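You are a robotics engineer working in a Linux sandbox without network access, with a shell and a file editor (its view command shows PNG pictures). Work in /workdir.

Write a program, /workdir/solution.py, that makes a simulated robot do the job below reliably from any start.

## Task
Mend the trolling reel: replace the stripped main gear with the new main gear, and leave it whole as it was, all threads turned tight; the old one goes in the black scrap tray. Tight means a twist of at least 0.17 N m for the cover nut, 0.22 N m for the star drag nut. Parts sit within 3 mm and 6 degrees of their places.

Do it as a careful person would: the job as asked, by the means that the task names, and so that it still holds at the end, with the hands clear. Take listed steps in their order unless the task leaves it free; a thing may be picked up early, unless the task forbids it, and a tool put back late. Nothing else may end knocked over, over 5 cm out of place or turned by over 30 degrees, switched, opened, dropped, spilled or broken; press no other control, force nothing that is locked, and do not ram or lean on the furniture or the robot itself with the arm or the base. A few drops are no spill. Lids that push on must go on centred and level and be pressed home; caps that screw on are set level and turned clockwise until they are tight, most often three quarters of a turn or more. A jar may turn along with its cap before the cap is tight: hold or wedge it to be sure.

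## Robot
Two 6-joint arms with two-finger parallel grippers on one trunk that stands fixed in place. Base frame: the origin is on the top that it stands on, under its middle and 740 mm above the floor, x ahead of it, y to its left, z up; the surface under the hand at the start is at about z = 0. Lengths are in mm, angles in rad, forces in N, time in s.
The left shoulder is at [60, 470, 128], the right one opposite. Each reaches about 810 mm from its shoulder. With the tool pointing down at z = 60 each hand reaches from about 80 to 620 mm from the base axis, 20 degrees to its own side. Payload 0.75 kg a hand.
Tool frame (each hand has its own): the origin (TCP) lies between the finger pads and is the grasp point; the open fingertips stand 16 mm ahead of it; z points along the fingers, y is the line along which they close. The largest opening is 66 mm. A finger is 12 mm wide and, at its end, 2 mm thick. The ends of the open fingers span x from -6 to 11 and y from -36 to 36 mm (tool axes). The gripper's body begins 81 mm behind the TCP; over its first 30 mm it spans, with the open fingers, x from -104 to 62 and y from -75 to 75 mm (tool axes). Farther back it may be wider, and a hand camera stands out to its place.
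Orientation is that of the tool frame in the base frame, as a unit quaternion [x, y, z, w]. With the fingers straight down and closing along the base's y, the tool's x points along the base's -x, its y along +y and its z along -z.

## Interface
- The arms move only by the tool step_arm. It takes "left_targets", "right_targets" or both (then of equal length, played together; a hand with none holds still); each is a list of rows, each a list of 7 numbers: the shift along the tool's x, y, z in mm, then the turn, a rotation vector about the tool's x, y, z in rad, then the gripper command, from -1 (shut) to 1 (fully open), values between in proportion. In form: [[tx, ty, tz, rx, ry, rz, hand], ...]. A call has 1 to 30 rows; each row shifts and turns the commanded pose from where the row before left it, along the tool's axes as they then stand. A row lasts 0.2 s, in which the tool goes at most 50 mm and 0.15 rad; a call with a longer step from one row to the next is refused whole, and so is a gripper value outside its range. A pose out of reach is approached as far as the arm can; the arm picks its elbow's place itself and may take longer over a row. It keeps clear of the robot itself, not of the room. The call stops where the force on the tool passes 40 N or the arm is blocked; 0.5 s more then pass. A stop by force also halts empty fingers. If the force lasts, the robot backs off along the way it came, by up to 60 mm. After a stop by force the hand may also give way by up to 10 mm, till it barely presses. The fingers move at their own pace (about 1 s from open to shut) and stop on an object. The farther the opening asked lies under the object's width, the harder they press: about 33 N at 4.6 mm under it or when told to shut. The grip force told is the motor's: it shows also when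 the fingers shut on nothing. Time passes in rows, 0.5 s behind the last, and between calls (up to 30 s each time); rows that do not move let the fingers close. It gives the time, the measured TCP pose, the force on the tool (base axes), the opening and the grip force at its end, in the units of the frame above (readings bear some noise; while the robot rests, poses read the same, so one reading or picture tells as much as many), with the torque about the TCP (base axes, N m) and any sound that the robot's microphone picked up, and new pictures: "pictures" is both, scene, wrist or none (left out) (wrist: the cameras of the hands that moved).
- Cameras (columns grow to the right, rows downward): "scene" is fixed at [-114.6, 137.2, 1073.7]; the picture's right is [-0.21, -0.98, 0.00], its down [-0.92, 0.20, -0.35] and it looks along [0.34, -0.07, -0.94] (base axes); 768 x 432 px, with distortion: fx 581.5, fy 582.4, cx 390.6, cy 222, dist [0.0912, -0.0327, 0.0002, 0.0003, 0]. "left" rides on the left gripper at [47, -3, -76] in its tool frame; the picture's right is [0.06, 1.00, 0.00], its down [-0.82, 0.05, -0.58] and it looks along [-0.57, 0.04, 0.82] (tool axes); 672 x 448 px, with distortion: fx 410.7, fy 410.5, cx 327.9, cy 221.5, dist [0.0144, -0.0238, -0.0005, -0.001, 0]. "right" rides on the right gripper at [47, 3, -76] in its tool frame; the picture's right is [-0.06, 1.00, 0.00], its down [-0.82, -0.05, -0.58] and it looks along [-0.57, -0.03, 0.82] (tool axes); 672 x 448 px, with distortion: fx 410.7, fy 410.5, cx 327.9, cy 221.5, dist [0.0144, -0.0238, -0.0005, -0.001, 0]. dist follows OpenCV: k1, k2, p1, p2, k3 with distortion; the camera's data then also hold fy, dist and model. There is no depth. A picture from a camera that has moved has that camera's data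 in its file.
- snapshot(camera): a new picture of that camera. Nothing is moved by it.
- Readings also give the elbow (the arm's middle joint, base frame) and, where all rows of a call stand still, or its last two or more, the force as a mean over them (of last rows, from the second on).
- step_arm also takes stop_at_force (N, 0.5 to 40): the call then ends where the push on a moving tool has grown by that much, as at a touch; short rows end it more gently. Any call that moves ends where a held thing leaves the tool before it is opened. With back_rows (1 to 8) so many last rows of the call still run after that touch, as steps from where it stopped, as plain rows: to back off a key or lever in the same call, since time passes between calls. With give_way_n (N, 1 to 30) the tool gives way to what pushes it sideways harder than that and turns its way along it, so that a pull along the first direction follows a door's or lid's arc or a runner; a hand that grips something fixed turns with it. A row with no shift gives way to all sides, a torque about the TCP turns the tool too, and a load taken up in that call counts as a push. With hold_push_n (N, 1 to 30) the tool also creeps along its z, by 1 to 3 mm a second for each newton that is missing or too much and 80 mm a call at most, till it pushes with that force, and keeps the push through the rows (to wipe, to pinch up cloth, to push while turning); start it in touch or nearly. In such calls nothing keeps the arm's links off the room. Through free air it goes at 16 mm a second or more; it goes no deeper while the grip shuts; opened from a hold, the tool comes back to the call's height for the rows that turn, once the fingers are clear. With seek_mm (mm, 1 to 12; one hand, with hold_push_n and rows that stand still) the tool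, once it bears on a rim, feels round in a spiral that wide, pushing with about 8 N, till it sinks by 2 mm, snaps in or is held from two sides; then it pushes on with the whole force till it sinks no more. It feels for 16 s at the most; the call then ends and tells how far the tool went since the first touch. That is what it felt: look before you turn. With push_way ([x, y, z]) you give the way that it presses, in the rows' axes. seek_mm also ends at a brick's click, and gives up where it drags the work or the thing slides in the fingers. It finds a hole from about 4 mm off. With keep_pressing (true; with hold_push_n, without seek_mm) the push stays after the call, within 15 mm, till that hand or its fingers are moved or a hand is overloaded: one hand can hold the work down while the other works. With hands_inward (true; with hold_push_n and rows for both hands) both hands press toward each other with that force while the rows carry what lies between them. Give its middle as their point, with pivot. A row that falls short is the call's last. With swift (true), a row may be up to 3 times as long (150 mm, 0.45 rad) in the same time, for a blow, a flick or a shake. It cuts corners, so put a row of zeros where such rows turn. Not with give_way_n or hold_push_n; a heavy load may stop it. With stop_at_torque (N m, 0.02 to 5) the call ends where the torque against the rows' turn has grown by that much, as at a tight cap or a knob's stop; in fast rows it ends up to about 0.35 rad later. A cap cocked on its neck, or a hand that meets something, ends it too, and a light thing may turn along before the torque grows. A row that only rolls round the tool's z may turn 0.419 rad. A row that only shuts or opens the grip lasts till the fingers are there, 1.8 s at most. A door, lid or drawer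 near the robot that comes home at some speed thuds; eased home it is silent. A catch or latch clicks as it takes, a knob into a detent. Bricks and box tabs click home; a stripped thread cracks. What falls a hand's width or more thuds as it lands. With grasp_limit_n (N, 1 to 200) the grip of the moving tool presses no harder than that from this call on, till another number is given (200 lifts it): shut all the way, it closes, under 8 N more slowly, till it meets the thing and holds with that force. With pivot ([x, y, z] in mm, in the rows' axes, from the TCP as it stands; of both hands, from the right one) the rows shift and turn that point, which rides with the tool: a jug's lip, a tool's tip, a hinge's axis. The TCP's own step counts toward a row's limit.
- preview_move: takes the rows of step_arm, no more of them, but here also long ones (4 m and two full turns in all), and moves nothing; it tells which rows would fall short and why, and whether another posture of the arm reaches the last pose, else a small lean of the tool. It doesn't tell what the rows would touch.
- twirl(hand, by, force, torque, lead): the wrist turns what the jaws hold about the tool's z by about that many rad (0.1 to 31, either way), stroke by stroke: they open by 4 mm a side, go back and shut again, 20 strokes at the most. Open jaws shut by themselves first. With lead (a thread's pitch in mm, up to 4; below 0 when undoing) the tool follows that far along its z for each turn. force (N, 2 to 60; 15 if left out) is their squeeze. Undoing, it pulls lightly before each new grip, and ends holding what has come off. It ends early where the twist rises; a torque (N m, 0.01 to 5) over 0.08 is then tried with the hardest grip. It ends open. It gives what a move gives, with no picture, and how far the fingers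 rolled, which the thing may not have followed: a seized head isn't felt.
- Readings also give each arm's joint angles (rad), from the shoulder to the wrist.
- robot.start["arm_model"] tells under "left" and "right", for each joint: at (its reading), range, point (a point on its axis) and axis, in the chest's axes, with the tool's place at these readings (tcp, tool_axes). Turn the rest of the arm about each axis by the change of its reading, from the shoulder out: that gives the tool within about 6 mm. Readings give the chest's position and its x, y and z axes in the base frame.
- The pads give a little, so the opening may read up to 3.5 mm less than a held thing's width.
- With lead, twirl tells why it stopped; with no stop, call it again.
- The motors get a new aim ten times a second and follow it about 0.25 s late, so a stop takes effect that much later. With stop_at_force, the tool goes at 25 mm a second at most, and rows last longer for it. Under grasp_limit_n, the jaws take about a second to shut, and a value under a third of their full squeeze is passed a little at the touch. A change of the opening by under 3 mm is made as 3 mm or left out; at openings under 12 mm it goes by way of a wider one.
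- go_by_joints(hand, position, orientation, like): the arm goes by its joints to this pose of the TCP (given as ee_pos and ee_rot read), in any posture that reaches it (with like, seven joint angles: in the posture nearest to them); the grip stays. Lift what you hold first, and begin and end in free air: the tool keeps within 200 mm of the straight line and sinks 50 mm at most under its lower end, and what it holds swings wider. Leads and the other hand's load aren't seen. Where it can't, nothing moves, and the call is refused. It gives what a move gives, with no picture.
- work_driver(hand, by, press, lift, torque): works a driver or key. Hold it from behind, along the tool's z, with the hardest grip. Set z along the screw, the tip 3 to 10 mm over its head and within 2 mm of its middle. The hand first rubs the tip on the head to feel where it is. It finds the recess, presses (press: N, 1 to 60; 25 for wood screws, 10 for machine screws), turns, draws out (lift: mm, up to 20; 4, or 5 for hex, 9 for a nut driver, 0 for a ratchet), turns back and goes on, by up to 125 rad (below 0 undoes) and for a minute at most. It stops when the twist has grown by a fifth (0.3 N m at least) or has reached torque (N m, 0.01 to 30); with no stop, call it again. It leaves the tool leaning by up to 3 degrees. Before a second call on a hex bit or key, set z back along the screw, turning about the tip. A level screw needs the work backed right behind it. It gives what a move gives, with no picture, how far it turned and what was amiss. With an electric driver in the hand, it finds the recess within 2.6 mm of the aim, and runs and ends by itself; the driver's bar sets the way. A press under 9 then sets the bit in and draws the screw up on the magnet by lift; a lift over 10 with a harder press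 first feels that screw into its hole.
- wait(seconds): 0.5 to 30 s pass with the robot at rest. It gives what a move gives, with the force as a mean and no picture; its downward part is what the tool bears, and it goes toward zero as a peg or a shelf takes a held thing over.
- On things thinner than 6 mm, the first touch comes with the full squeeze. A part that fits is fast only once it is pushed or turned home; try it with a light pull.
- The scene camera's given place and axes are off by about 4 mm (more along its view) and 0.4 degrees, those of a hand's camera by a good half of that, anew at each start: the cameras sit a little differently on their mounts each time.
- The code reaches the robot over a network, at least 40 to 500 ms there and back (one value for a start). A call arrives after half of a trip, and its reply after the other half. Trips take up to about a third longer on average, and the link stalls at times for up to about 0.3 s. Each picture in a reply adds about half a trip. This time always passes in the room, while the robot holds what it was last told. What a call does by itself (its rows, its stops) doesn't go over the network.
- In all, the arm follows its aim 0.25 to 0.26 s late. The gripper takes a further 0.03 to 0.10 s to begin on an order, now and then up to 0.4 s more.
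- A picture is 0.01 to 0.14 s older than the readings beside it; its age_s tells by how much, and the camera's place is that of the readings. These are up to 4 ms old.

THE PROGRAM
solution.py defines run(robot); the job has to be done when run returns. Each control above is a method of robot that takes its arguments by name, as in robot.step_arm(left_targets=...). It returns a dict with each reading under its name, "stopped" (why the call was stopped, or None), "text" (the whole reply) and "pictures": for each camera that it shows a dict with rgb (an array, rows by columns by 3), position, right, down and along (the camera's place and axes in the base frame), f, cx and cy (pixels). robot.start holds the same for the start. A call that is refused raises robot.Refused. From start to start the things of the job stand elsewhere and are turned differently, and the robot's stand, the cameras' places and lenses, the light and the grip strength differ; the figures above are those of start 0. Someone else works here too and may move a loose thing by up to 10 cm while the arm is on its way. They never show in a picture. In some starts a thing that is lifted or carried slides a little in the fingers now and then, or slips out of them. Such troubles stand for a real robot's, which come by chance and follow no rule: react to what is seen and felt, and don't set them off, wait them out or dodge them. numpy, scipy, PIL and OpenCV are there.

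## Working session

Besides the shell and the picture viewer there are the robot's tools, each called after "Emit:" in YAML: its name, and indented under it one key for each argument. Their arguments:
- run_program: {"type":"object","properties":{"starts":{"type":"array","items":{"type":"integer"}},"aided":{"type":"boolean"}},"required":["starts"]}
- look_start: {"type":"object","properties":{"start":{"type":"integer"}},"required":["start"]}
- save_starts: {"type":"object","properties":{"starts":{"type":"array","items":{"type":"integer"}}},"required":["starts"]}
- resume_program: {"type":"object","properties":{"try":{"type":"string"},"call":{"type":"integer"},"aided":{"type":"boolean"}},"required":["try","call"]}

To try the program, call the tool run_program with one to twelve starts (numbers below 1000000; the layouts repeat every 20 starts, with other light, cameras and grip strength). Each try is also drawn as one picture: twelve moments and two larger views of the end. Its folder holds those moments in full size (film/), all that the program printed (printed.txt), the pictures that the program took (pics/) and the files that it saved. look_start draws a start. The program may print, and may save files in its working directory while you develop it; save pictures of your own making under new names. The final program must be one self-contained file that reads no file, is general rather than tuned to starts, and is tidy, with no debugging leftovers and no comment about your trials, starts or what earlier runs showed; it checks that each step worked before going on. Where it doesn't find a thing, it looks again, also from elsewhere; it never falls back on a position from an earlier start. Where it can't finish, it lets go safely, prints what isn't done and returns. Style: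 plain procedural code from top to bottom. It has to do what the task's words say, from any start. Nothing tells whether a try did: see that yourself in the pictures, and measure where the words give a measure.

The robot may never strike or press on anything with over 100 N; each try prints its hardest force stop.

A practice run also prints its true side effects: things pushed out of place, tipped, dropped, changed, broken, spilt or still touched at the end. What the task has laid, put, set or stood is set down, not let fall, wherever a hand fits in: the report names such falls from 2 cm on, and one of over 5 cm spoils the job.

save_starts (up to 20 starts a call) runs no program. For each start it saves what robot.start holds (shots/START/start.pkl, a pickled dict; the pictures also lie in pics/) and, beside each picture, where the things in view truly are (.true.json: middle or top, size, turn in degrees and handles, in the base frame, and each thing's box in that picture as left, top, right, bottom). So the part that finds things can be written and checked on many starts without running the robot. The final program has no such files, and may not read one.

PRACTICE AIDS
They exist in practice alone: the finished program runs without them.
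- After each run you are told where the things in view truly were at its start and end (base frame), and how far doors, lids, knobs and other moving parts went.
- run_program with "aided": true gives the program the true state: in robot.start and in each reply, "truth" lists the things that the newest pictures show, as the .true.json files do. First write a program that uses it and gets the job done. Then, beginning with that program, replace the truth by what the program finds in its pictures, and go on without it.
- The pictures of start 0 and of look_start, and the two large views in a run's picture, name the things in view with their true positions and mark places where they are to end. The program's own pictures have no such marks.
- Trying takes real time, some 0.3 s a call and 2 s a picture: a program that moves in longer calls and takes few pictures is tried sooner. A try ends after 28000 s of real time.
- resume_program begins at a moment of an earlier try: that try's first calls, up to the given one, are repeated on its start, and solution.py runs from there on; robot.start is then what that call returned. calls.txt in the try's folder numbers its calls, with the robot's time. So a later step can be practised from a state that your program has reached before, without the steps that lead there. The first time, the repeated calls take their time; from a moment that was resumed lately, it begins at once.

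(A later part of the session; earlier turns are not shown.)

```bash
cd /workdir/dev; cat ctl.py see.py
```

```text
from geo import *
from kin import *
from hand import *
from parts import *


# ---------------------------------------------------------------- moving an arm

DOWN = np.diag([-1.0, 1, -1, 1])
ERROR_WEIGHTS = np.array([2, 2, 1, 80, 80, 80])
JOINT_WEIGHTS = np.array([60, 200, 40, 60, 60, 30])


class Trouble(Exception):
    """A step did not work out."""


def down(p, heading):
    """The tool at p with the fingers straight down and its camera looking toward heading."""
    return frame(p, heading) @ DOWN


def raised(T, z):
    return frame((0, 0, z)) @ T


def backed(T, z):
    return T @ frame((0, 0, -z))


def heading_of(T):
    return np.arctan2(-T[0, 1], T[1, 1])


def lean_of(T):
    return np.arccos(np.clip(-T[2, 2], -1, 1))


def wrap(angle, period=TURN):
    return (angle + period / 2) % period - period / 2


def note(arm, reply):
    side = arm['side']
    arm['read'] = np.eye(4)
    arm['read'][:3, :3], arm['read'][:3, 3] = Rot.from_quat(reply[side + '_ee_rot']).as_matrix(), reply[side + '_ee_pos']
    arm['q'] = inverse(arm['chain'], arm['read'], np.array(reply[side + '_joint angles'])[JOINTS])
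    arm['width'] = reply[side + '_grip_width']
    arm['force'], arm['torque'] = np.array(reply[side + '_wrist_force']), np.array(reply[side + '_wrist_torque'])
    arm['stopped'], arm['text'] = reply['stopped'], reply['text']
    arm['snapped'] |= 'heard: snap' in reply['text']


def new_arm(robot, side):
    """The state of one arm.
    errors: what its joints' readings and its tool frame are off by; doubt: the covariance of these and of the reel's place.
    droop, slack, trim, way: by how much the joints trail their command, and which way they last turned.
    held, hold, span: the part in the fingers, its pose in the tool's frame and its width. mount: the camera on the tool."""
    arm = dict(side=side, chain=chain_of(robot.start, side), errors=np.zeros(12), reel=None, calibrated=False,
               grip=OPEN, opening=OPEN, held=None, slipped=None, snapped=False,
               doubt=np.diag(np.r_[[0.025] * 6, .5, .5, 2, .004, .004, .004, 10, 10, 1, .1] ** 2),
               droop=np.array([0, -0.012, -0.002, 0, 0, 0]), trim=np.zeros(6), way=np.zeros(6),
               slack=np.array([0.0025, 0.01, 0.0045, 0.002, 0.002, 0.002]))
    note(arm, robot.start)
    arm['aim'], arm['goal'], arm['shoulder'] = arm['read'], arm['q'], arm['chain']['points'][1]
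    cam = dict(robot.start['pictures'][side])
    given = inv(camera_pose(cam)) @ arm['read']
    tool, score, _ = fit_pose(cam, fingertips(arm['width']), given, [16, 12, 10, 8, 6, 4, 3, 2, 1.5, 1, 1], [3, 3, 3, .003, .003, .003])
    dbg('mount', side, round(score, 2), untwist(inv(given) @ tool))  #D
    arm['mount'], arm['given mount'] = inv(tool), inv(given)
    return arm


def true_pose(arm, q=None, errors=None):
    errors = arm['errors'] if errors is None else errors
    return forward(arm['chain'], (arm['q'] if q is None else q) + errors[:6])[0] @ twist(errors[6:])


def wanted(arm):
    return true_pose(arm, arm['goal'])


def joints_for(arm, T, near):
    """The angles that the motors read when the tool truly is at T."""
    return inverse(arm['chain'], T @ inv(twist(arm['errors'][6:])), near + arm['errors'][:6]) - arm['errors'][:6]


def bearing(arm, p):
    return np.arctan2(p[1] - arm['shoulder'][1], p[0] - arm['shoulder'][0])


def posture(arm, T):
    """Joint angles for T with the elbow up, or None where the arm can't take that pose with ease."""
    wrist = backed(T, 200)[:3, 3]
    if not 170 < np.linalg.norm((wrist - arm['shoulder'])[:2]) < 640:
        return None
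    way = bearing(arm, wrist)
    q = joints_for(arm, T, np.array([way, 0.1, 1.4, 0, 1.6, wrap(way - heading_of(T))]))
    q[5] = wrap(q[5])
    low, high = arm['chain']['range'].T
    easy = (q > low + 0.12).all() and (q < high - 0.12).all() and q[2] > 0.4 and q[4] > 0.35 and abs(q[3]) < 1.4
    return q if easy and np.abs(gap(true_pose(arm, q), T)).max() < 0.01 else None


def within_reach(arm, T, most=300):
    """T, drawn toward the shoulder as far as needed, or None."""
    way = bearing(arm, T[:3, 3])
    for back in range(0, most, 3):
        near = frame((-back * np.cos(way), -back * np.sin(way), 0)) @ T
        if posture(arm, near) is not None:
            return near
    return None


def line(A, B, pace):
    """Poses on the straight way from A to B, at most pace apart."""
    step = gap(A, B)
    n = int(max(np.linalg.norm(step[:3]) / pace, np.linalg.norm(step[3:]) / 0.12)) + 1
    poses = [twist(step * k / n) for k in range(1, n + 1)]
    for P in poses:
        P[:3, :3], P[:3, 3] = P[:3, :3] @ A[:3, :3], P[:3, 3] + A[:3, 3]
    return poses


def check_hold(arm):
    if arm['held'] and (arm['width'] < arm['span'] - 4 or 'left the tool' in (arm['stopped'] or '')):
        arm['slipped'], arm['held'] = arm['held'], None
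        raise Trouble('the %s has slipped from the fingers' % TITLES[arm['slipped']])


def play(robot, arm, aims, **options):
    """Sends the commanded poses as rows. Tells whether all of them ran."""
    grip = np.clip(2 * arm['grip'] / OPEN - 1, -1, 1)
    rows = [[float(v) for v in (*untwist(inv(A) @ B), grip)] for A, B in zip([arm['aim']] + aims, aims)]
    for k in range(0, len(rows), 30):
        note(arm, robot.step_arm(**{arm['side'] + '_targets': rows[k:k + 30]}, **options))
        done = not arm['stopped'] and 'out of reach' not in arm['text']
        if done:
            arm['aim'] = aims[:k + 30][-1].copy()
        else:
            state('STOP', arm)  #D
            arm['aim'], arm['goal'], arm['way'] = arm['read'], arm['q'], np.zeros(6)
        check_hold(arm)
        if not done:
            return False
    return True


def command(arm, q):
    """The pose to command so that the joints come to rest at q."""
    return forward(arm['chain'], q + arm['droop'] + arm['trim'] + arm['way'] * arm['slack'])[0]


def anchor(robot, arm):
    """Takes the strain out of the arm and makes the commanded pose known again."""
    arm['way'], arm['goal'] = np.zeros(6), arm['q']
    T = command(arm, arm['q'])
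    note(arm, robot.go_by_joints(hand=arm['side'], position=T[:3, 3].tolist(), orientation=Rot.from_matrix(T[:3, :3]).as_quat().tolist(),
                                 like=np.insert(arm['q'], 2, 0).tolist()))
    arm['aim'] = T


def follow(robot, arm, poses, **options):
    """Leads the tool through true poses, allowing for the joints' droop and slack."""
    aims, turning = [arm['aim']], arm['q']
    for T in poses:
        q = arm['goal'] = joints_for(arm, T, arm['goal'])
        arm['way'] = np.where(np.abs(q - turning) > 0.002, np.sign(q - turning), arm['way'])
        turning = turning + arm['way'] * np.maximum((q - turning) * arm['way'], 0)
        aim = command(arm, q)
        step = gap(aims[-1], aim)
        aims += [aim] if max(np.linalg.norm(step[:3]) / 49, np.linalg.norm(step[3:]) / 0.149) < 1 else line(aims[-1], aim, 40)
    return play(robot, arm, aims[1:], **options)


def settle(robot, arm, T, within):
    """Trims the command until the tool is that close to T, or gets no closer."""
    for n in range(15):
        arm['trim'] = np.clip(arm['trim'] + 0.7 * (arm['goal'] - arm['q']) * np.abs(arm['way']), -0.045, 0.045)
        error = gap(true_pose(arm), T)
        if np.linalg.norm(error * (1, 1, 0.5, 35, 35, 25)) < within * (1 + 0.05 * n) or n == 14:
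            break
        J = forward(arm['chain'], arm['q'])[1] * ERROR_WEIGHTS[:, None]
        step = np.linalg.solve(J.T @ J + np.diag(JOINT_WEIGHTS ** 2), J.T @ (error * ERROR_WEIGHTS))
        arm['goal'], arm['way'] = arm['q'] + step, np.sign(step) * (np.abs(step) > 0.0008)
        if not play(robot, arm, line(arm['aim'], command(arm, arm['goal']), 40)):
            raise Trouble('the %s hand has met something' % arm['side'])
    arm['goal'], arm['way'] = arm['q'], np.zeros(6)
    dbg('settle', n, error * (1, 1, 1, 57, 57, 57))  #D


def try_move(robot, arm, T, pace):
    """Takes the tool along a straight line to T, or as near as it reaches. Tells whether it wasn't stopped."""
    T = within_reach(arm, T)
    if T is None:
        raise Trouble('a place is out of reach')
    start, turn = wanted(arm)[:3, 3], posture(arm, T) - arm['goal']
    way = T[:3, 3] - start
    n = int(max(np.linalg.norm(way) / pace, np.linalg.norm(turn[[0, 3, 5]]) / 0.13, np.linalg.norm(gap(wanted(arm), T)[3:]) / 0.13)) + 1
    poses = [true_pose(arm, arm['goal'] + turn * k / n) for k in range(n + 1)]
    for k, P in enumerate(poses):
        P[:3, 3] = start + way * k / n
    if np.linalg.norm(way) > 60:
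        arm['trim'] = arm['trim'] * (1, 0, 0, 1, 0, 1)
    return follow(robot, arm, poses[1:-1] + line(poses[-2], T, min(pace, 12)))


def move(robot, arm, T, within=None, pace=35):
    if not try_move(robot, arm, T, pace):
        raise Trouble('the %s hand was stopped on its way' % arm['side'])
    if within:
        settle(robot, arm, within_reach(arm, T), within)


def rise(robot, arm, by, pace):
    try_move(robot, arm, raised(wanted(arm), by), pace)


def rise_to(robot, arm, z, pace=25):
    """Goes straight up until the TCP truly is at z or higher."""
    for _ in range(4):
        if true_pose(arm)[2, 3] > z - 2.5:
            return
        rise(robot, arm, z - min(wanted(arm)[2, 3], true_pose(arm)[2, 3]), pace)
    if true_pose(arm)[2, 3] < z - 6:
        raise Trouble('the %s hand is held down' % arm['side'])


def step_down(robot, arm, by):
    """Goes down by one step. Tells whether the tool has come to bear on something."""
    z = arm['read'][2, 3]
    done = follow(robot, arm, line(wanted(arm), raised(wanted(arm), -by), 3))
    state('lower', arm)  #D
    return not done or arm['force'][2] > 8 and z - arm['read'][2, 3] < 0.8 * by or arm['force'][2] > 12


def feel_slack(robot, arm):
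    """Nods the shoulder to measure how far it trails either way."""
    q, lags = arm['goal'], []
    for ends in ((0, -0.06), (-0.06, 0)):
        poses = [forward(arm['chain'], q + np.eye(6)[1] * a)[0] for a in np.linspace(*ends, 12)]
        play(robot, arm, line(arm['aim'], poses[0], 40) + poses[1:])
        lags.append(q[1] + ends[1] - arm['q'][1])
    arm['droop'][1], arm['slack'][1], arm['trim'][1] = np.mean(lags), max(0.45 * (lags[1] - lags[0]), 0), 0
    dbg('slack', np.multiply(lags, 1000))  #D


def set_grip(robot, arm, width):
    arm['grip'] = width
    play(robot, arm, [arm['aim']])


def roll(robot, arm, by):
    """Rolls the open hand quickly about the middle of its pads."""
    n = int(abs(by) / 0.4) + 1
    turns = [frame((PAD, 0, 0), by * k / n) @ frame((-PAD, 0, 0)) for k in range(1, n + 1)]
    start = wanted(arm)
    for D in turns[::3] + turns[-1:]:
        arm['goal'] = joints_for(arm, start @ D, arm['goal'])
    arm['way'] = np.zeros(6)
    play(robot, arm, [arm['aim'] @ D for D in turns])


def screw(robot, arm, hold, by, rest=0, **options):
    """Turns the hand clockwise about the upright axis of a part at hold, and follows the thread."""
    start = wanted(arm)
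    axis = frame(apply(start, hold[:3, 3]))
    angles = np.r_[np.linspace(0, by, int(abs(by) / 0.13) + 2)[1:], [by] * rest]
    return follow(robot, arm, [axis @ frame((0, 0, -PITCH * a / TURN), -a) @ inv(axis) @ start for a in angles], **options)
from ctl import *


# ---------------------------------------------------------------- seeing things where they are expected

REEL_TOP = frame((0, 0, 150))
WIDE = (10, 10, 8, 8, 6, 6, 4, 4, 3, 3, 2, 2)
NEAR = (6, 6, 4, 3, 3, 2, 2, 1.5, 1.5)


def look(robot, arm):
    """A picture from the hand, with the camera's true pose and what the fingers and their load hide."""
    cam = dict(robot.snapshot(camera=arm['side'])['pictures'][arm['side']])
    cam['q'] = inverse(arm['chain'], camera_pose(cam) @ inv(arm['given mount']), arm['q'])
    cam['T'] = true_pose(arm, cam['q']) @ arm['mount']
    cam['fingers'] = finger_items(inv(arm['mount']), arm['width'])
    cam['hand'] = cam['fingers'] + ([(SHAPES[arm['held']], inv(arm['mount']) @ arm['hold'])] if arm['held'] else [])
    return cam


def grid(reach, step, heights=(0,)):
    """Level shifts of up to reach, at each of the heights."""
    a = np.arange(-(reach // step), reach // step + 1) * step
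    shifts = np.stack(np.meshgrid(a, a, heights), -1).reshape(-1, 3).astype(float)
    return shifts[np.hypot(shifts[:, 0], shifts[:, 1]) <= reach]


def best_match(cam, solids, P, shifts, turns, others, tint=None):
    """The pose P (base frame), shifted and turned about the upright so that it suits the picture best."""
    view = inv(cam['T'])
    turned = [frame(P[:3, 3], turn) @ frame(-P[:3, 3]) @ P for turn in turns]
    scores = [scan(cam, solids, view @ Q, shifts @ view[:3, :3].T, 3, others, tint) for Q in turned]
    k, i = np.unravel_index(np.argmax(scores), np.shape(scores))
    return frame(shifts[i]) @ turned[k]


def learn(arm, q, seen, H, moved):
    """Kalman step on the arm's joint and tool errors and the reel's place, from the reel's top seen in the camera's frame.
    moved: how far the reel may have gone since the last look. Tells whether what was seen is credible."""
    def miss(x):
        R = arm['reel'] @ frame(x[12:15], x[15]) @ REEL_TOP
        return untwist(inv(seen) @ inv(true_pose(arm, q, x[:12]) @ arm['mount']) @ R)

    P = arm['doubt'] + np.diag(np.r_[np.zeros(12), moved, moved, min(moved / 3, 0.7), moved / 80] ** 2)
    x = np.r_[arm['errors'], 0, 0, 0, 0]
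    r = miss(x)
    J = np.transpose([(miss(x + 1e-4 * d) - r) / 1e-4 for d in np.eye(16)])
    S = inv(J @ P @ J.T + inv(H) + np.diag(np.square([.3, .3, .3, .003, .003, .003])))
    dbg('surprise', round(r @ S @ r, 1))  #D
    if r @ S @ r > 60:
        return False
    K = P @ J.T @ S
    x -= K @ r
    arm['doubt'] = P - K @ J @ P
    arm['errors'], arm['reel'] = x[:12], arm['reel'] @ frame(x[12:15], x[15])
    return True


def see_reel(robot, job, arm, name=None, moved=1.5):
    """Fits the reel in a new picture, and then by itself the named part on it. Tells whether they were there."""
    cam = look(robot, arm)
    view, top = inv(cam['T']), arm['reel'] @ REEL_TOP
    solids = placed(reel_shape(job, name), inv(REEL_TOP))
    others = cam['hand'] + ([(SHAPES[name], view @ arm['reel'] @ job['on'][name])] if name else [])
    spread = [8, 8, 8, .05, .05, .05]
    seen, score, H = fit_pose(cam, solids, view @ top, NEAR, spread, others)
    dbg('see', name, 0, round(score, 2), untwist(inv(view @ top) @ seen) * (1, 1, 1, 57, 57, 57))  #D
    if moved > 5 or score < 0.7 and not arm['held']:
        guess = best_match(cam, solids, top, grid(24 + moved, 2.0), (-0.1, -0.05, 0, 0.05, 0.1), others)
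        other = fit_pose(cam, solids, view @ guess, WIDE, spread, others)
        dbg('see', name, 24, round(other[1], 2), untwist(inv(view @ top) @ other[0]) * (1, 1, 1, 57, 57, 57))  #D
        if other[1] > score + 0.01:
            (seen, score, H), moved = other, max(moved, 12)
    found = score > 0.63 and learn(arm, cam['q'], seen, H, moved)
    cam['T'] = true_pose(arm, cam['q']) @ arm['mount']
    found = found and (not name or see_fitted(job, arm, cam, name))
    keep(cam, job, arm)  #D
    return found


def see_fitted(job, arm, cam, name):
    """Finds how high on its shaft a part sits and how it is turned."""
    view, period = inv(cam['T']), PARTS[name]['period']
    others = cam['hand'] + [(reel_shape(job, name), view @ arm['reel'])]
    turns = np.arange(-period / 2, period / 2, 0.04) if period and name != 'cover' else (0,)
    guess = best_match(cam, SHAPES[name], arm['reel'] @ job['on'][name], grid(0, 1, np.arange(-4.5, 4.6, 0.75)), turns, others)
    seen, score, _ = fit_pose(cam, SHAPES[name], view @ guess, NEAR, [0.3, 0.3, 2, 0.01, 0.01, 0.05 if period else 0.001], others)
    P = inv(arm['reel']) @ cam['T'] @ seen
    dbg('fitted', name, round(score, 2), untwist(inv(PARTS[name]['seat']) @ P) * (1, 1, 1, 57, 57, 57))  #D
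    if score > 0.6:
        job['on'][name] = frame((*PARTS[name]['seat'][:2, 3], P[2, 3]), yaw_of(P))
    return score > 0.6


def check_reel(robot, job, arm, name):
    """Makes sure that a part is on its shaft; if it isn't, it counts as lost."""
    if not (see_reel(robot, job, arm, name) or see_reel(robot, job, arm, name)):
        job['last'][name] = (arm['reel'] @ job['on'].pop(name))[:3, 3]
        raise Trouble('the %s is not seen on the reel' % TITLES[name])


def seated(job, name):
    """Tells whether a part was seen at the height of its seat, which is then taken for exact."""
    P, seat = job['on'][name], PARTS[name]['seat']
    if abs(P[2, 3] - seat[2, 3]) > 4.5:
        return False
    job['on'][name] = frame(seat[:3, 3], yaw_of(P))
    return True


def see_held(robot, arm):
    """Finds how the part sits in the fingers, in which it may have slid."""
    cam, name = look(robot, arm), arm['held']
    tool, P = inv(arm['mount']), true_pose(arm, cam['q']) @ arm['hold']
    slid = best_match(cam, SHAPES[name], P, grid(0, 1, np.arange(-9, 4, 0.75)), (0,), cam['fingers'])
    solids = placed(SHAPES[name], arm['hold'])
    seen, score, _ = fit_pose(cam, solids, tool, NEAR, [0.25, 0.2, 0.4, .003, .005, .01], cam['fingers'])
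    other, match, _ = fit_pose(cam, solids, inv(cam['T']) @ slid @ inv(arm['hold']), NEAR, [0.25, 0.2, 1.5, .003, .03, .01], cam['fingers'])
    dbg('held', name, round(score, 2), untwist(inv(tool) @ seen) * (1, 1, 1, 57, 57, 57), 'MOVED' if match > score + 0.05 else '', round(match, 2), untwist(inv(tool) @ other) * (1, 1, 1, 57, 57, 57))  #D
    if match > score + 0.05:
        seen, score = other, match
    if score > 0.6:
        arm['hold'] = inv(tool) @ seen @ arm['hold']
    keep(cam, DEV['job'], arm, 'held', [(name, tool @ arm['hold'])])  #D


def fit_lying(cam, solids, P, others, tilt, sigmas=NEAR):
    """Fits a thing that lies at about P and may be tilted by that much more. Gives its pose (base frame) and how well it fits."""
    M = frame(np.mean(bounds(solids, P), 0))
    seen, score, _ = fit_pose(cam, placed(solids, inv(M) @ P), inv(cam['T']) @ M, sigmas, [8, 8, 1 + 15 * tilt, tilt, tilt, 0.1], others)
    return cam['T'] @ seen @ inv(M) @ P, score


def levelled(P):
    """P, set exactly upright if it nearly is."""
    return frame(P[:3, 3], yaw_of(P)) if P[2, 2] > 0.97 else P


def see_lying(robot, job, arm, name, reach):
    """Fits a thing within reach of where it is thought to lie; if it isn't there, it counts as lost. Tells how far off it was."""
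    cam, P = look(robot, arm), job['lying'].pop(name)
    job['last'][name], view, upright = P[:3, 3], inv(cam['T']), P[2, 2] > 0.97
    others = cam['hand'] + [(solids, view @ T) for solids, T in things(job, arm)]
    turns = (0,) if upright and LOOKS[name][1][0] == 0 else (-0.1, 0, 0.1)
    guess = best_match(cam, SHAPES[name], P, grid(reach, 1.5), turns, cam['hand'], LOOKS[name][0])
    Q, score = fit_lying(cam, SHAPES[name], guess, others, 0.005 if upright else 0.08)
    dbg('part', name, round(score, 2), gap(P, Q) * (1, 1, 1, 57, 57, 57), Q[:3, 3])  #D
    keep(cam, job, arm, 'part', [(name, view @ Q)])  #D
    if score < 0.62:
        raise Trouble('the %s is not where it was' % TITLES[name])
    job['lying'][name] = levelled(Q)
    return np.linalg.norm((Q - P)[:2, 3])


def things(job, arm, without=None):
    """All that is known to stand on the table, as (solids, pose)."""
    lying = [(SHAPES[name], P) for name, P in job['lying'].items() if name != without]
    return [(reel_shape(job), arm['reel'])] + lying
```

```bash
cd /workdir/dev; cat plan.py find.py main.py
```

```text
from see import *


# ---------------------------------------------------------------- choosing grips, places and ways

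LEANS = np.radians(np.arange(-35, 50))  # how far the hand can lean over the table; above 0 with its camera on the low side


def grasp(name, turn=0.0):
    """The tool's pose in the frame of a part that it holds from straight above."""
    return down((0, 0, PARTS[name]['tips']), np.pi + PARTS[name]['across'] + turn) @ frame((-PAD, 0, -TIP))


def overhang(arm):
    """How far the fingers, or what they hold, reach below the TCP."""
    T = wanted(arm)
    return max(TIP, T[2, 3] - bounds(SHAPES[arm['held']], T @ arm['hold'])[0][2]) if arm['held'] else TIP


def over_reel(job, arm):
    """The height at which the TCP passes over the reel."""
    return (218.0 if 'crank' in job['on'] else 205.0) + overhang(arm)


def by_reel(arm, points, lean=0.0):
    room = (200 if arm['held'] == 'cover' else 165) + 150 * np.sin(lean)
    return np.linalg.norm(points[..., :2] - arm['reel'][:2, 3], axis=-1) < room


def above(job, arm, T):
    """T, raised to where the hand is free to move and turn."""
    z = over_reel(job, arm) if by_reel(arm, T[:3, 3], lean_of(T)) else 65 + overhang(arm)
    return raised(T, max(0, z + 20 * (lean_of(T) > 0.2) - T[2, 3]))


def travel(robot, job, arm, T):
    """Goes to T, as low as the things on the way allow, and upright between the two ends."""
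    if lean_of(wanted(arm)) > 0.2:
        rise_to(robot, arm, above(job, arm, wanted(arm))[2, 3])
        move(robot, arm, down(wanted(arm)[:3, 3], heading_of(wanted(arm))))
    start, end = wanted(arm), above(job, arm, T)
    path = np.linspace(start[:3, 3], end[:3, 3], 41)
    near = by_reel(arm, path)
    if np.linalg.norm((end - start)[:2, 3]) > 25 or lean_of(T) > 0.2:
        rise_to(robot, arm, over_reel(job, arm) if near.any() else 65 + overhang(arm))
        if near.any() and not near[-1]:
            move(robot, arm, down((*path[near][-1, :2], wanted(arm)[2, 3]), heading_of(T)))
        if lean_of(T) > 0.2:
            move(robot, arm, down(end[:3, 3], heading_of(T)))
        if end[2, 3] > T[2, 3] + 4:
            move(robot, arm, end)
    move(robot, arm, T)


def go_home(robot, arm):
    home = down((300, arm['shoulder'][1], 300), 0)
    if np.abs(gap(wanted(arm), home)).max() > 1:
        rise_to(robot, arm, 245)
        move(robot, arm, home)


def has_room(job, arm, T, width, margin, without=None):
    """Whether the hand, open that far and with what it holds, can come to T from above and from behind."""
    def hits(P):
        load = [(SHAPES[arm['held']], raised(P, 2) @ arm['hold'])] if arm['held'] else []
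        return collide(finger_items(P, width) + [(HOUSING, P)] + load, obstacles, margin)

    obstacles, back = things(job, arm, without) + job['barred'], backed(T, 55)
    if hits(T) or posture(arm, T) is None or posture(arm, back) is None:
        return False
    top = within_reach(arm, above(job, arm, back), 45 if lean_of(T) > 0.2 else 120)
    if top is None:
        return False
    way = line(T, back, 20) + line(back, top, 30) + (line(T, above(job, arm, T), 30) if arm['held'] else [])
    return not any(hits(P) for P in way)


def grips(arm, name, P):
    """Ways to grip a part that lies at P: its pose, the tool's pose in its frame, the width, and whether that is the straight grip.
    The straight grips come first, then those from which the part is most easily stood up."""
    part = PARTS[name]
    if P[2, 2] > 0.97:
        best = bearing(arm, P[:3, 3]) - heading_of(P @ grasp(name))
        turns = np.arange(0, TURN - 0.01, part['period']) if part['period'] else best + np.arange(24) * TURN / 24
        for turn in sorted(turns, key=lambda a: abs(wrap(a - best))):
            yield P @ frame(yaw=turn), grasp(name), part['width'], True
    for pitch in sorted(np.radians(np.arange(-180, 180, 3)), key=lambda a: max(-a / LEANS[-1], -a / LEANS[0])):
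        for (x, z, width), spin in product(part['pinches'], part['spins']):
            G = down((x, 0, z), spin) @ twist([0, 0, 0, 0, pitch, 0]) @ frame((-PAD, 0, 4.5 - TIP))
            T = P @ G
            if T[2, 2] < 0 and abs(T[2, 1]) < 0.25 and np.sin(LEANS[0]) <= -T[2, 0] <= np.sin(LEANS[-1]):
                yield P, G, width, False


def choose_grip(job, arm, name):
    """The first of the grips for which there is room, if need be with little to spare, or None."""
    part = PARTS[name]
    for spare, margin in ((part['opening'] - part['width'], 2), (9 + 8 * (name == 'star'), 0)):
        for P, G, width, straight in grips(arm, name, job['lying'][name]):
            opening = min(OPEN, width + spare)
            hand = finger_items(P @ G, opening) + [(HOUSING, P @ G)]
            lowest = min(bounds(solids, T)[0][2] for solids, T in hand)
            if lowest > bounds(SHAPES[name], P)[0][2] + 0.5 and not collide(hand, [(SHAPES[name], P)], 0.5) \
                    and has_room(job, arm, P @ G, opening, margin, name):
                return dict(P=P, G=G, width=width, opening=opening, straight=straight)
    return None


def best_rest(hold):
    """The least tilt (upright, on its side, upside down) in which a part so held can be set down, and the hand's lean for it."""
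    leaned = [DOWN @ twist([0, 0, 0, 0, -lean, 0]) for lean in LEANS]
    tilts = np.arccos(np.clip([(T @ hold)[2, 2] for T in leaned], -1, 1))
    for rest in (0, np.pi / 2, np.pi):
        k = np.argmin(np.abs(tilts - rest) + 0.1 * np.abs(LEANS))
        if abs(tilts[k] - rest) < 0.24:
            break
    return rest, leaned[k]


def placing(arm, T, spot):
    """The tool, turned like T, where the part that it holds rests with its middle over spot."""
    low, high = bounds(SHAPES[arm['held']], T @ arm['hold'])
    return frame(spot - (*(low + high)[:2] / 2, low[2])) @ T


def settled(name, P):
    """The pose into which a part that is let go at P drops."""
    tilt, way = np.arccos(np.clip(P[2, 2], -1, 1)), np.arctan2(P[1, 2], P[0, 2])
    rest = min(np.radians(list(LOOKS[name][1])), key=lambda a: abs(a - tilt))
    Q = frame(yaw=way) @ twist([0, 0, 0, 0, rest - tilt, 0]) @ frame(yaw=-way) @ P
    (low, high), (new_low, new_high) = bounds(SHAPES[name], P), bounds(SHAPES[name], Q)
    return frame((*(low + high - new_low - new_high)[:2] / 2, low[2] - new_low[2])) @ Q


def choose_place(job, arm, spot, reach, margin):
    """The tool's pose and the free place, within reach of spot, at which to set the held part down. That is upright if the
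    grip allows it, and else so that the right hand can take it again and turn it further."""
    def goes_on(P):
        grip = choose_grip(dict(job, lying={**job['lying'], name: P}), dict(right, held=None), name)
        return grip and (grip['straight'] or best_rest(inv(grip['G']))[0] < rest)

    name, right = arm['held'], job['right']
    rest, leaned = best_rest(arm['hold'])
    P = leaned @ arm['hold']
    for p in spot + sorted(grid(reach, 30 if rest else 15), key=np.linalg.norm):
        if abs(p[1]) > 660 or not 190 < np.linalg.norm((p - right['shoulder'])[:2]) < 570:
            continue
        if rest == np.pi / 2:
            yaws = bearing(right, p) - np.arctan2(P[1, 2], P[0, 2]) + np.array([1.6, -1.6, 1.2, -1.2])
        else:
            yaws = bearing(arm, p) - heading_of(P @ grasp(name)) * (name == 'cover') + np.array(sorted(np.arange(-10, 11) * 0.2, key=abs))
        for yaw in yaws:
            T = placing(arm, frame(yaw=yaw) @ leaned, p)
            if has_room(job, arm, T, arm['opening'], margin):
                if goes_on(settled(name, T @ arm['hold'])):
                    return T, p
                if rest != np.pi / 2:
                    break
    raise Trouble('there is no room to set the %s down' % TITLES[name])
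from plan import *


# ---------------------------------------------------------------- searching for things

LOOKOUT = 285.0
SWEEP = ((300, -520), (230, -280), (230, -40), (230, 230), (300, 500))


def resting(solids, tilt, yaw):
    """The pose in which a thing rests on z = 0 with its middle over the origin."""
    T = frame(yaw=yaw) @ twist([0, 0, 0, tilt, 0, 0])
    low, high = bounds(solids, T)
    return frame((-(low[0] + high[0]) / 2, -(low[1] + high[1]) / 2, -low[2])) @ T


def places(job, reel, name, near, reach, step):
    """Points round near on which a thing may rest: on the table, and for a part also on the reel and along its shaft."""
    p = grid(reach, step) + (*near[:2], 0)
    p = p[(p[:, 0] > -120) & (p[:, 0] < 620) & (np.abs(p[:, 1]) < 720)]
    if name not in PARTS:
        return p
    sky = reel[:3, 3] + (0, 0, 1e5)
    p[:, 2] = sky[2] * (1 - np.minimum(depth_along([(reel_shape(job, name), frame(-sky) @ reel)], p - sky), 1))
    seat = PARTS[name]['seat']
    middle = np.mean(bounds(SHAPES[name], seat), 0)
    shaft = apply(reel, [(*middle[:2], z) for z in np.arange(seat[2, 3], shaft_top(name) + step, step)])
    return np.vstack([p, shaft[np.linalg.norm(shaft[:, :2] - near[:2], axis=1) < reach]])


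def search(cam, job, reel, name, near, reach):
    """Looks over a picture for a thing within reach of near. Gives (score, pose) of what may be it, the best first."""
    solids, (tint, rests), view = reel_shape(job) if name == 'reel' else FAR_SHAPES[name], LOOKS[name], inv(cam['T'])
    others = cam['hand'] + ([] if name == 'reel' else [(reel_shape(job, name), view @ reel)])
    size, pixel = np.ptp(bounds(solids, frame()), axis=0), np.linalg.norm(cam['T'][:3, 3] - (*near[:2], 0)) / cam['f']
    spread = int(np.clip(size.max() / pixel / 30, 3, 8))
    step = spread * pixel
    spots = places(job, reel, name, near, reach, step)
    p = apply(view, spots + (0, 0, size.min() / 2))
    uv = project(cam, p)
    shown = (p[:, 2] > 50) & (uv > 0).all(1) & (uv < cam['rgb'].shape[1::-1]).all(1)
    spots = spots[shown][depth_along(others, p[shown]) > 1 - size.min() / p[shown, 2]]
    cells = np.unique(spots // (24 * step), axis=0, return_inverse=True)[1].ravel()
    rough = []
    for tilt, period in rests.items():
        for yaw in np.arange(0, np.radians(period) + 1e-3, min(4 * step / size.max(), 0.4)):
            R = resting(solids, np.radians(tilt), yaw)
            for at in (spots[cells == cell] for cell in set(cells)):
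                scores = scan(cam, solids, view @ frame(at.mean(0)) @ R, (at - at.mean(0)) @ view[:3, :3].T, spread, tint=tint)
                rough.append((scores.max(), frame(at[scores.argmax()]) @ R))
    found = []
    for _, P in sorted(rough, key=lambda f: -f[0])[:12]:
        P, fit = fit_lying(cam, solids, P, others, 0.06 if name in PARTS or cam['hand'] else 0.005, WIDE if spread > 4 else NEAR)
        found.append((fit * scan(cam, solids, view @ P, np.zeros((1, 3)), 2, others, tint)[0], P))
    found.sort(key=lambda f: -f[0])
    dbg('search', name, *['%.2f %s %d;' % (s, P[:3, 3].round(), np.degrees(np.arccos(min(1, P[2, 2])))) for s, P in found[:4]], 'cpu', round(time.process_time()))  #D
    keep(cam, job, job['right'], 'search ' + name, [(name, view @ P) for _, P in found[:1]])  #D
    return found


def arm_for(job, p):
    return job['left' if p[1] > 110 else 'right']


def other_arm(job, arm):
    return job['left' if arm is job['right'] else 'right']


def take_turn(robot, job, arm):
    """Makes way for an arm and, if it hasn't yet, lets it learn its errors from the reel."""
    go_home(robot, other_arm(job, arm))
    if job['right']['calibrated'] and not arm['calibrated']:
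        arm['reel'] = job['right']['reel']
        calibrate(robot, job, arm)


def calibrate(robot, job, arm):
    """Looks at the reel from several sides, to learn where it stands and how the arm's readings err."""
    views = (((15, -35, 262), -0.9), ((20, 0, 255), 0), ((15, 20, 255), 0.7), ((0, -30, 245), -1.5))
    good = 0
    rise_to(robot, arm, 245)
    for n, (p, turn) in enumerate(views):
        side = frame() if arm['side'] == 'right' else frame((-40, 0, 0), np.pi)
        move(robot, arm, arm['reel'] @ side @ down(p, np.pi + turn))
        if n == 0:
            feel_slack(robot, arm)
        good += see_reel(robot, job, arm, moved=1.5 if good else 12)
    dbg('errors', np.degrees(arm['errors'][:6]), arm['errors'][6:9], arm['reel'][:3, 3])  #D
    if good < 3:
        raise Trouble('the reel is not where it was seen')
    arm['calibrated'] = True


def view_of(robot, job, p, turn):
    """A picture of the place p from high up, looking that far off the arm's own way."""
    arm = arm_for(job, p)
    take_turn(robot, job, arm)
    heading, back = bearing(arm, p) + turn, 83 - 0.36 * p[2]
    T = down((p[0] - back * np.cos(heading), p[1] - back * np.sin(heading), LOOKOUT), heading)
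    T = within_reach(arm, T)
    if T is not None:
        arm['grip'] = OPEN
        rise_to(robot, arm, 245)
        move(robot, arm, T)
    return look(robot, arm)


def views(robot, job, name):
    """Pictures in which to search, each with the place and reach to search: round where the thing was last,
    then from the scene camera, then all over the table."""
    turns = (0, 1.5, -1.5, 2.7)
    if name in job['last']:
        for turn in turns:
            yield view_of(robot, job, job['last'][name] * (1, 1, 0.5), turn), job['last'][name], 260
    go_home(robot, job['left'])
    go_home(robot, job['right'])
    cam = dict(robot.snapshot(camera='scene')['pictures']['scene'], hand=[])
    yield dict(cam, T=camera_pose(cam)), np.array([250.0, 0, 0]), 700 if name in PARTS else 480
    for turn in turns[:3]:
        for x, y in sorted(SWEEP, key=lambda p: abs(p[1] - (230 if name == 'new' else -100))):
            yield view_of(robot, job, np.array([x, y, 0.0]), turn), np.array([x, y, 0.0]), 260


def find_reel(robot, job):
    right = job['right']
    right['calibrated'] = job['left']['calibrated'] = False
    for cam, near, reach in views(robot, job, 'reel'):
        for score, P in search(cam, job, None, 'reel', near, reach)[:1]:
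            if score > 0.2:
                right['reel'] = frame((*P[:2, 3], 0), yaw_of(P))
                take_turn(robot, job, right)
                try:
                    return calibrate(robot, job, right)
                except Trouble:
                    pass
    raise Trouble('the reel is nowhere to be seen')


def locate(robot, job, name):
    """Finds a thing, makes sure of it from another side, and notes it as lying or as being on its shaft."""
    reel = job['right']['reel']
    for cam, near, reach in views(robot, job, name):
        for score, P in search(cam, job, reel, name, near, reach)[:1]:
            middle = np.mean(bounds(SHAPES[name], P), 0)
            for turn in (0.8, -0.8) if score > 0.2 else ():
                for again, Q in search(view_of(robot, job, middle, turn), job, reel, name, middle, 50)[:1]:
                    if again > 0.3:
                        return note_place(job, name, Q)
    raise Trouble('the %s is nowhere to be seen' % TITLES[name])


def note_place(job, name, P):
    on = inv(job['right']['reel']) @ P
    off = (on - PARTS[name]['seat'])[:3, 3] if name in PARTS else None
    dbg('LOCATED', name, P[:3, 3], P[:3, 2], 'truth', tr(NAMES[name]))  #D
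    if name in PARTS and np.hypot(*off[:2]) < 5 and off[2] > -5 and on[2, 2] > 0.93:
        job['on'][name] = frame((*PARTS[name]['seat'][:2, 3], on[2, 3]), yaw_of(on))
    else:
        job['lying'][name] = levelled(P)
from work import *


# ---------------------------------------------------------------- the job

def survey(robot, job, name):
    find_reel(robot, job)
    job['barred'] = [(LEAFLET, frame(apply(job['right']['reel'], (-30, 0, 0))))]
    locate(robot, job, 'tray')


def take_off(robot, job, name):
    fetch(robot, job, name)
    lay_aside(robot, job, job['right'])


def scrap(robot, job, name):
    """Lays a part in the scrap tray, after a last look at the tray from above it."""
    def aim():
        spot = job['lying']['tray'][:3, 3] + (0, 0, 4)
        return choose_place(dict(job, barred=job['barred'][:1]), arm, spot, 20, 1)

    arm = job['right']
    if 'tray' not in job['lying']:
        locate(robot, job, 'tray')
    fetch(robot, job, name)
    travel(robot, job, arm, raised(aim()[0], 60))
    see_lying(robot, job, arm, 'tray', 20)
    set_down(robot, job, arm, *aim())
    see_lying(robot, job, arm, 'tray', 10)
    low, high = bounds(SHAPES[name], inv(job['lying']['tray']) @ job['lying'][name])
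    if max(*-low[:2], *high[:2]) > 68 or high[2] > 32:
        raise Trouble('the %s does not lie in the scrap tray' % TITLES[name])


def put_back(robot, job, name):
    fetch(robot, job, name)
    (screw_on if PARTS[name]['tight'] else put_on)(robot, job, job['right'], name)


def free_hands(robot, job):
    """After a mishap: lays aside what a hand still holds, opens the fingers and lifts the hands."""
    for arm in (job['left'], job['right']):
        anchor(robot, arm)
        if arm['held']:
            lay_aside(robot, job, arm)
        open_up(robot, arm)
        if arm['read'][2, 3] < 200:
            try_move(robot, arm, backed(wanted(arm), 40), 8)
        rise_to(robot, arm, 245, 15)
        set_grip(robot, arm, OPEN)


def find_reel_again(robot, job):
    """Makes sure that the reel still stands where it stood."""
    right = job['right']
    if right['calibrated']:
        take_turn(robot, job, right)
        move(robot, right, right['reel'] @ down((20, 0, 255), np.pi))
        if see_reel(robot, job, right) or see_reel(robot, job, right, moved=12):
            return
    job['last']['reel'] = right['reel'][:3, 3]
    find_reel(robot, job)


def attempt(robot, job, step, name):
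    """Does one step, starting it afresh after a mishap. Tells whether it got done."""
    for tries in range(5):
        try:
            if tries:
                free_hands(robot, job)
            if tries and step is not survey:
                find_reel_again(robot, job)
            step(robot, job, name)
            return True
        except (Trouble, robot.Refused) as trouble:
            print('Mishap: %s.' % trouble)
            dbg('TROUBLE', trouble, true_pose(job['right'])[:3, 3])  #D
            for arm in (job['left'], job['right']):
                if arm['slipped']:
                    job['last'][arm['slipped']], arm['slipped'] = true_pose(arm)[:3, 3], None
    return False


def withdraw(robot, job):
    try:
        free_hands(robot, job)
        go_home(robot, job['left'])
        go_home(robot, job['right'])
    except (Trouble, robot.Refused) as trouble:
        print('The hands could not be drawn back: %s.' % trouble)


STEPS = ([(survey, 'reel', 'find the %s and the scrap tray')]
         + [(take_off, name, 'take off the %s') for name in ('cap', 'crank', 'star', 'sleeve', 'nut', 'cover', 'drum')]
         + [(scrap, 'old', 'put the %s in the scrap tray')]
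         + [(put_back, name, 'fit the %s') for name in ('new', 'drum', 'cover', 'nut', 'sleeve', 'star', 'crank', 'cap')])


def run(robot):
    robot = Counting(robot)  #D
    # on: the parts on the reel, in its frame. lying: things on the table. last: where a lost thing was last. barred: space to keep out of.
    job = dict(on={name: PARTS[name]['seat'] for name in PARTS if name != 'new'}, lying={}, last={}, barred=[],
               left=new_arm(robot, 'left'), right=new_arm(robot, 'right'))
    job = DEV['job'] = resumed(robot) or job  #D
    for k, (step, name, _) in enumerate(STEPS):
        if skip(job, k): continue  #D
        if not attempt(robot, job, step, name):
            print('Not done: %s.' % '; '.join(words % TITLES[thing] for _, thing, words in STEPS[k:]))
            break
        job['done'] = k + 1; checkpoint(job, step.__name__ + ' ' + name)  #D
    else:
        print('The reel is mended.')
    withdraw(robot, job)
```

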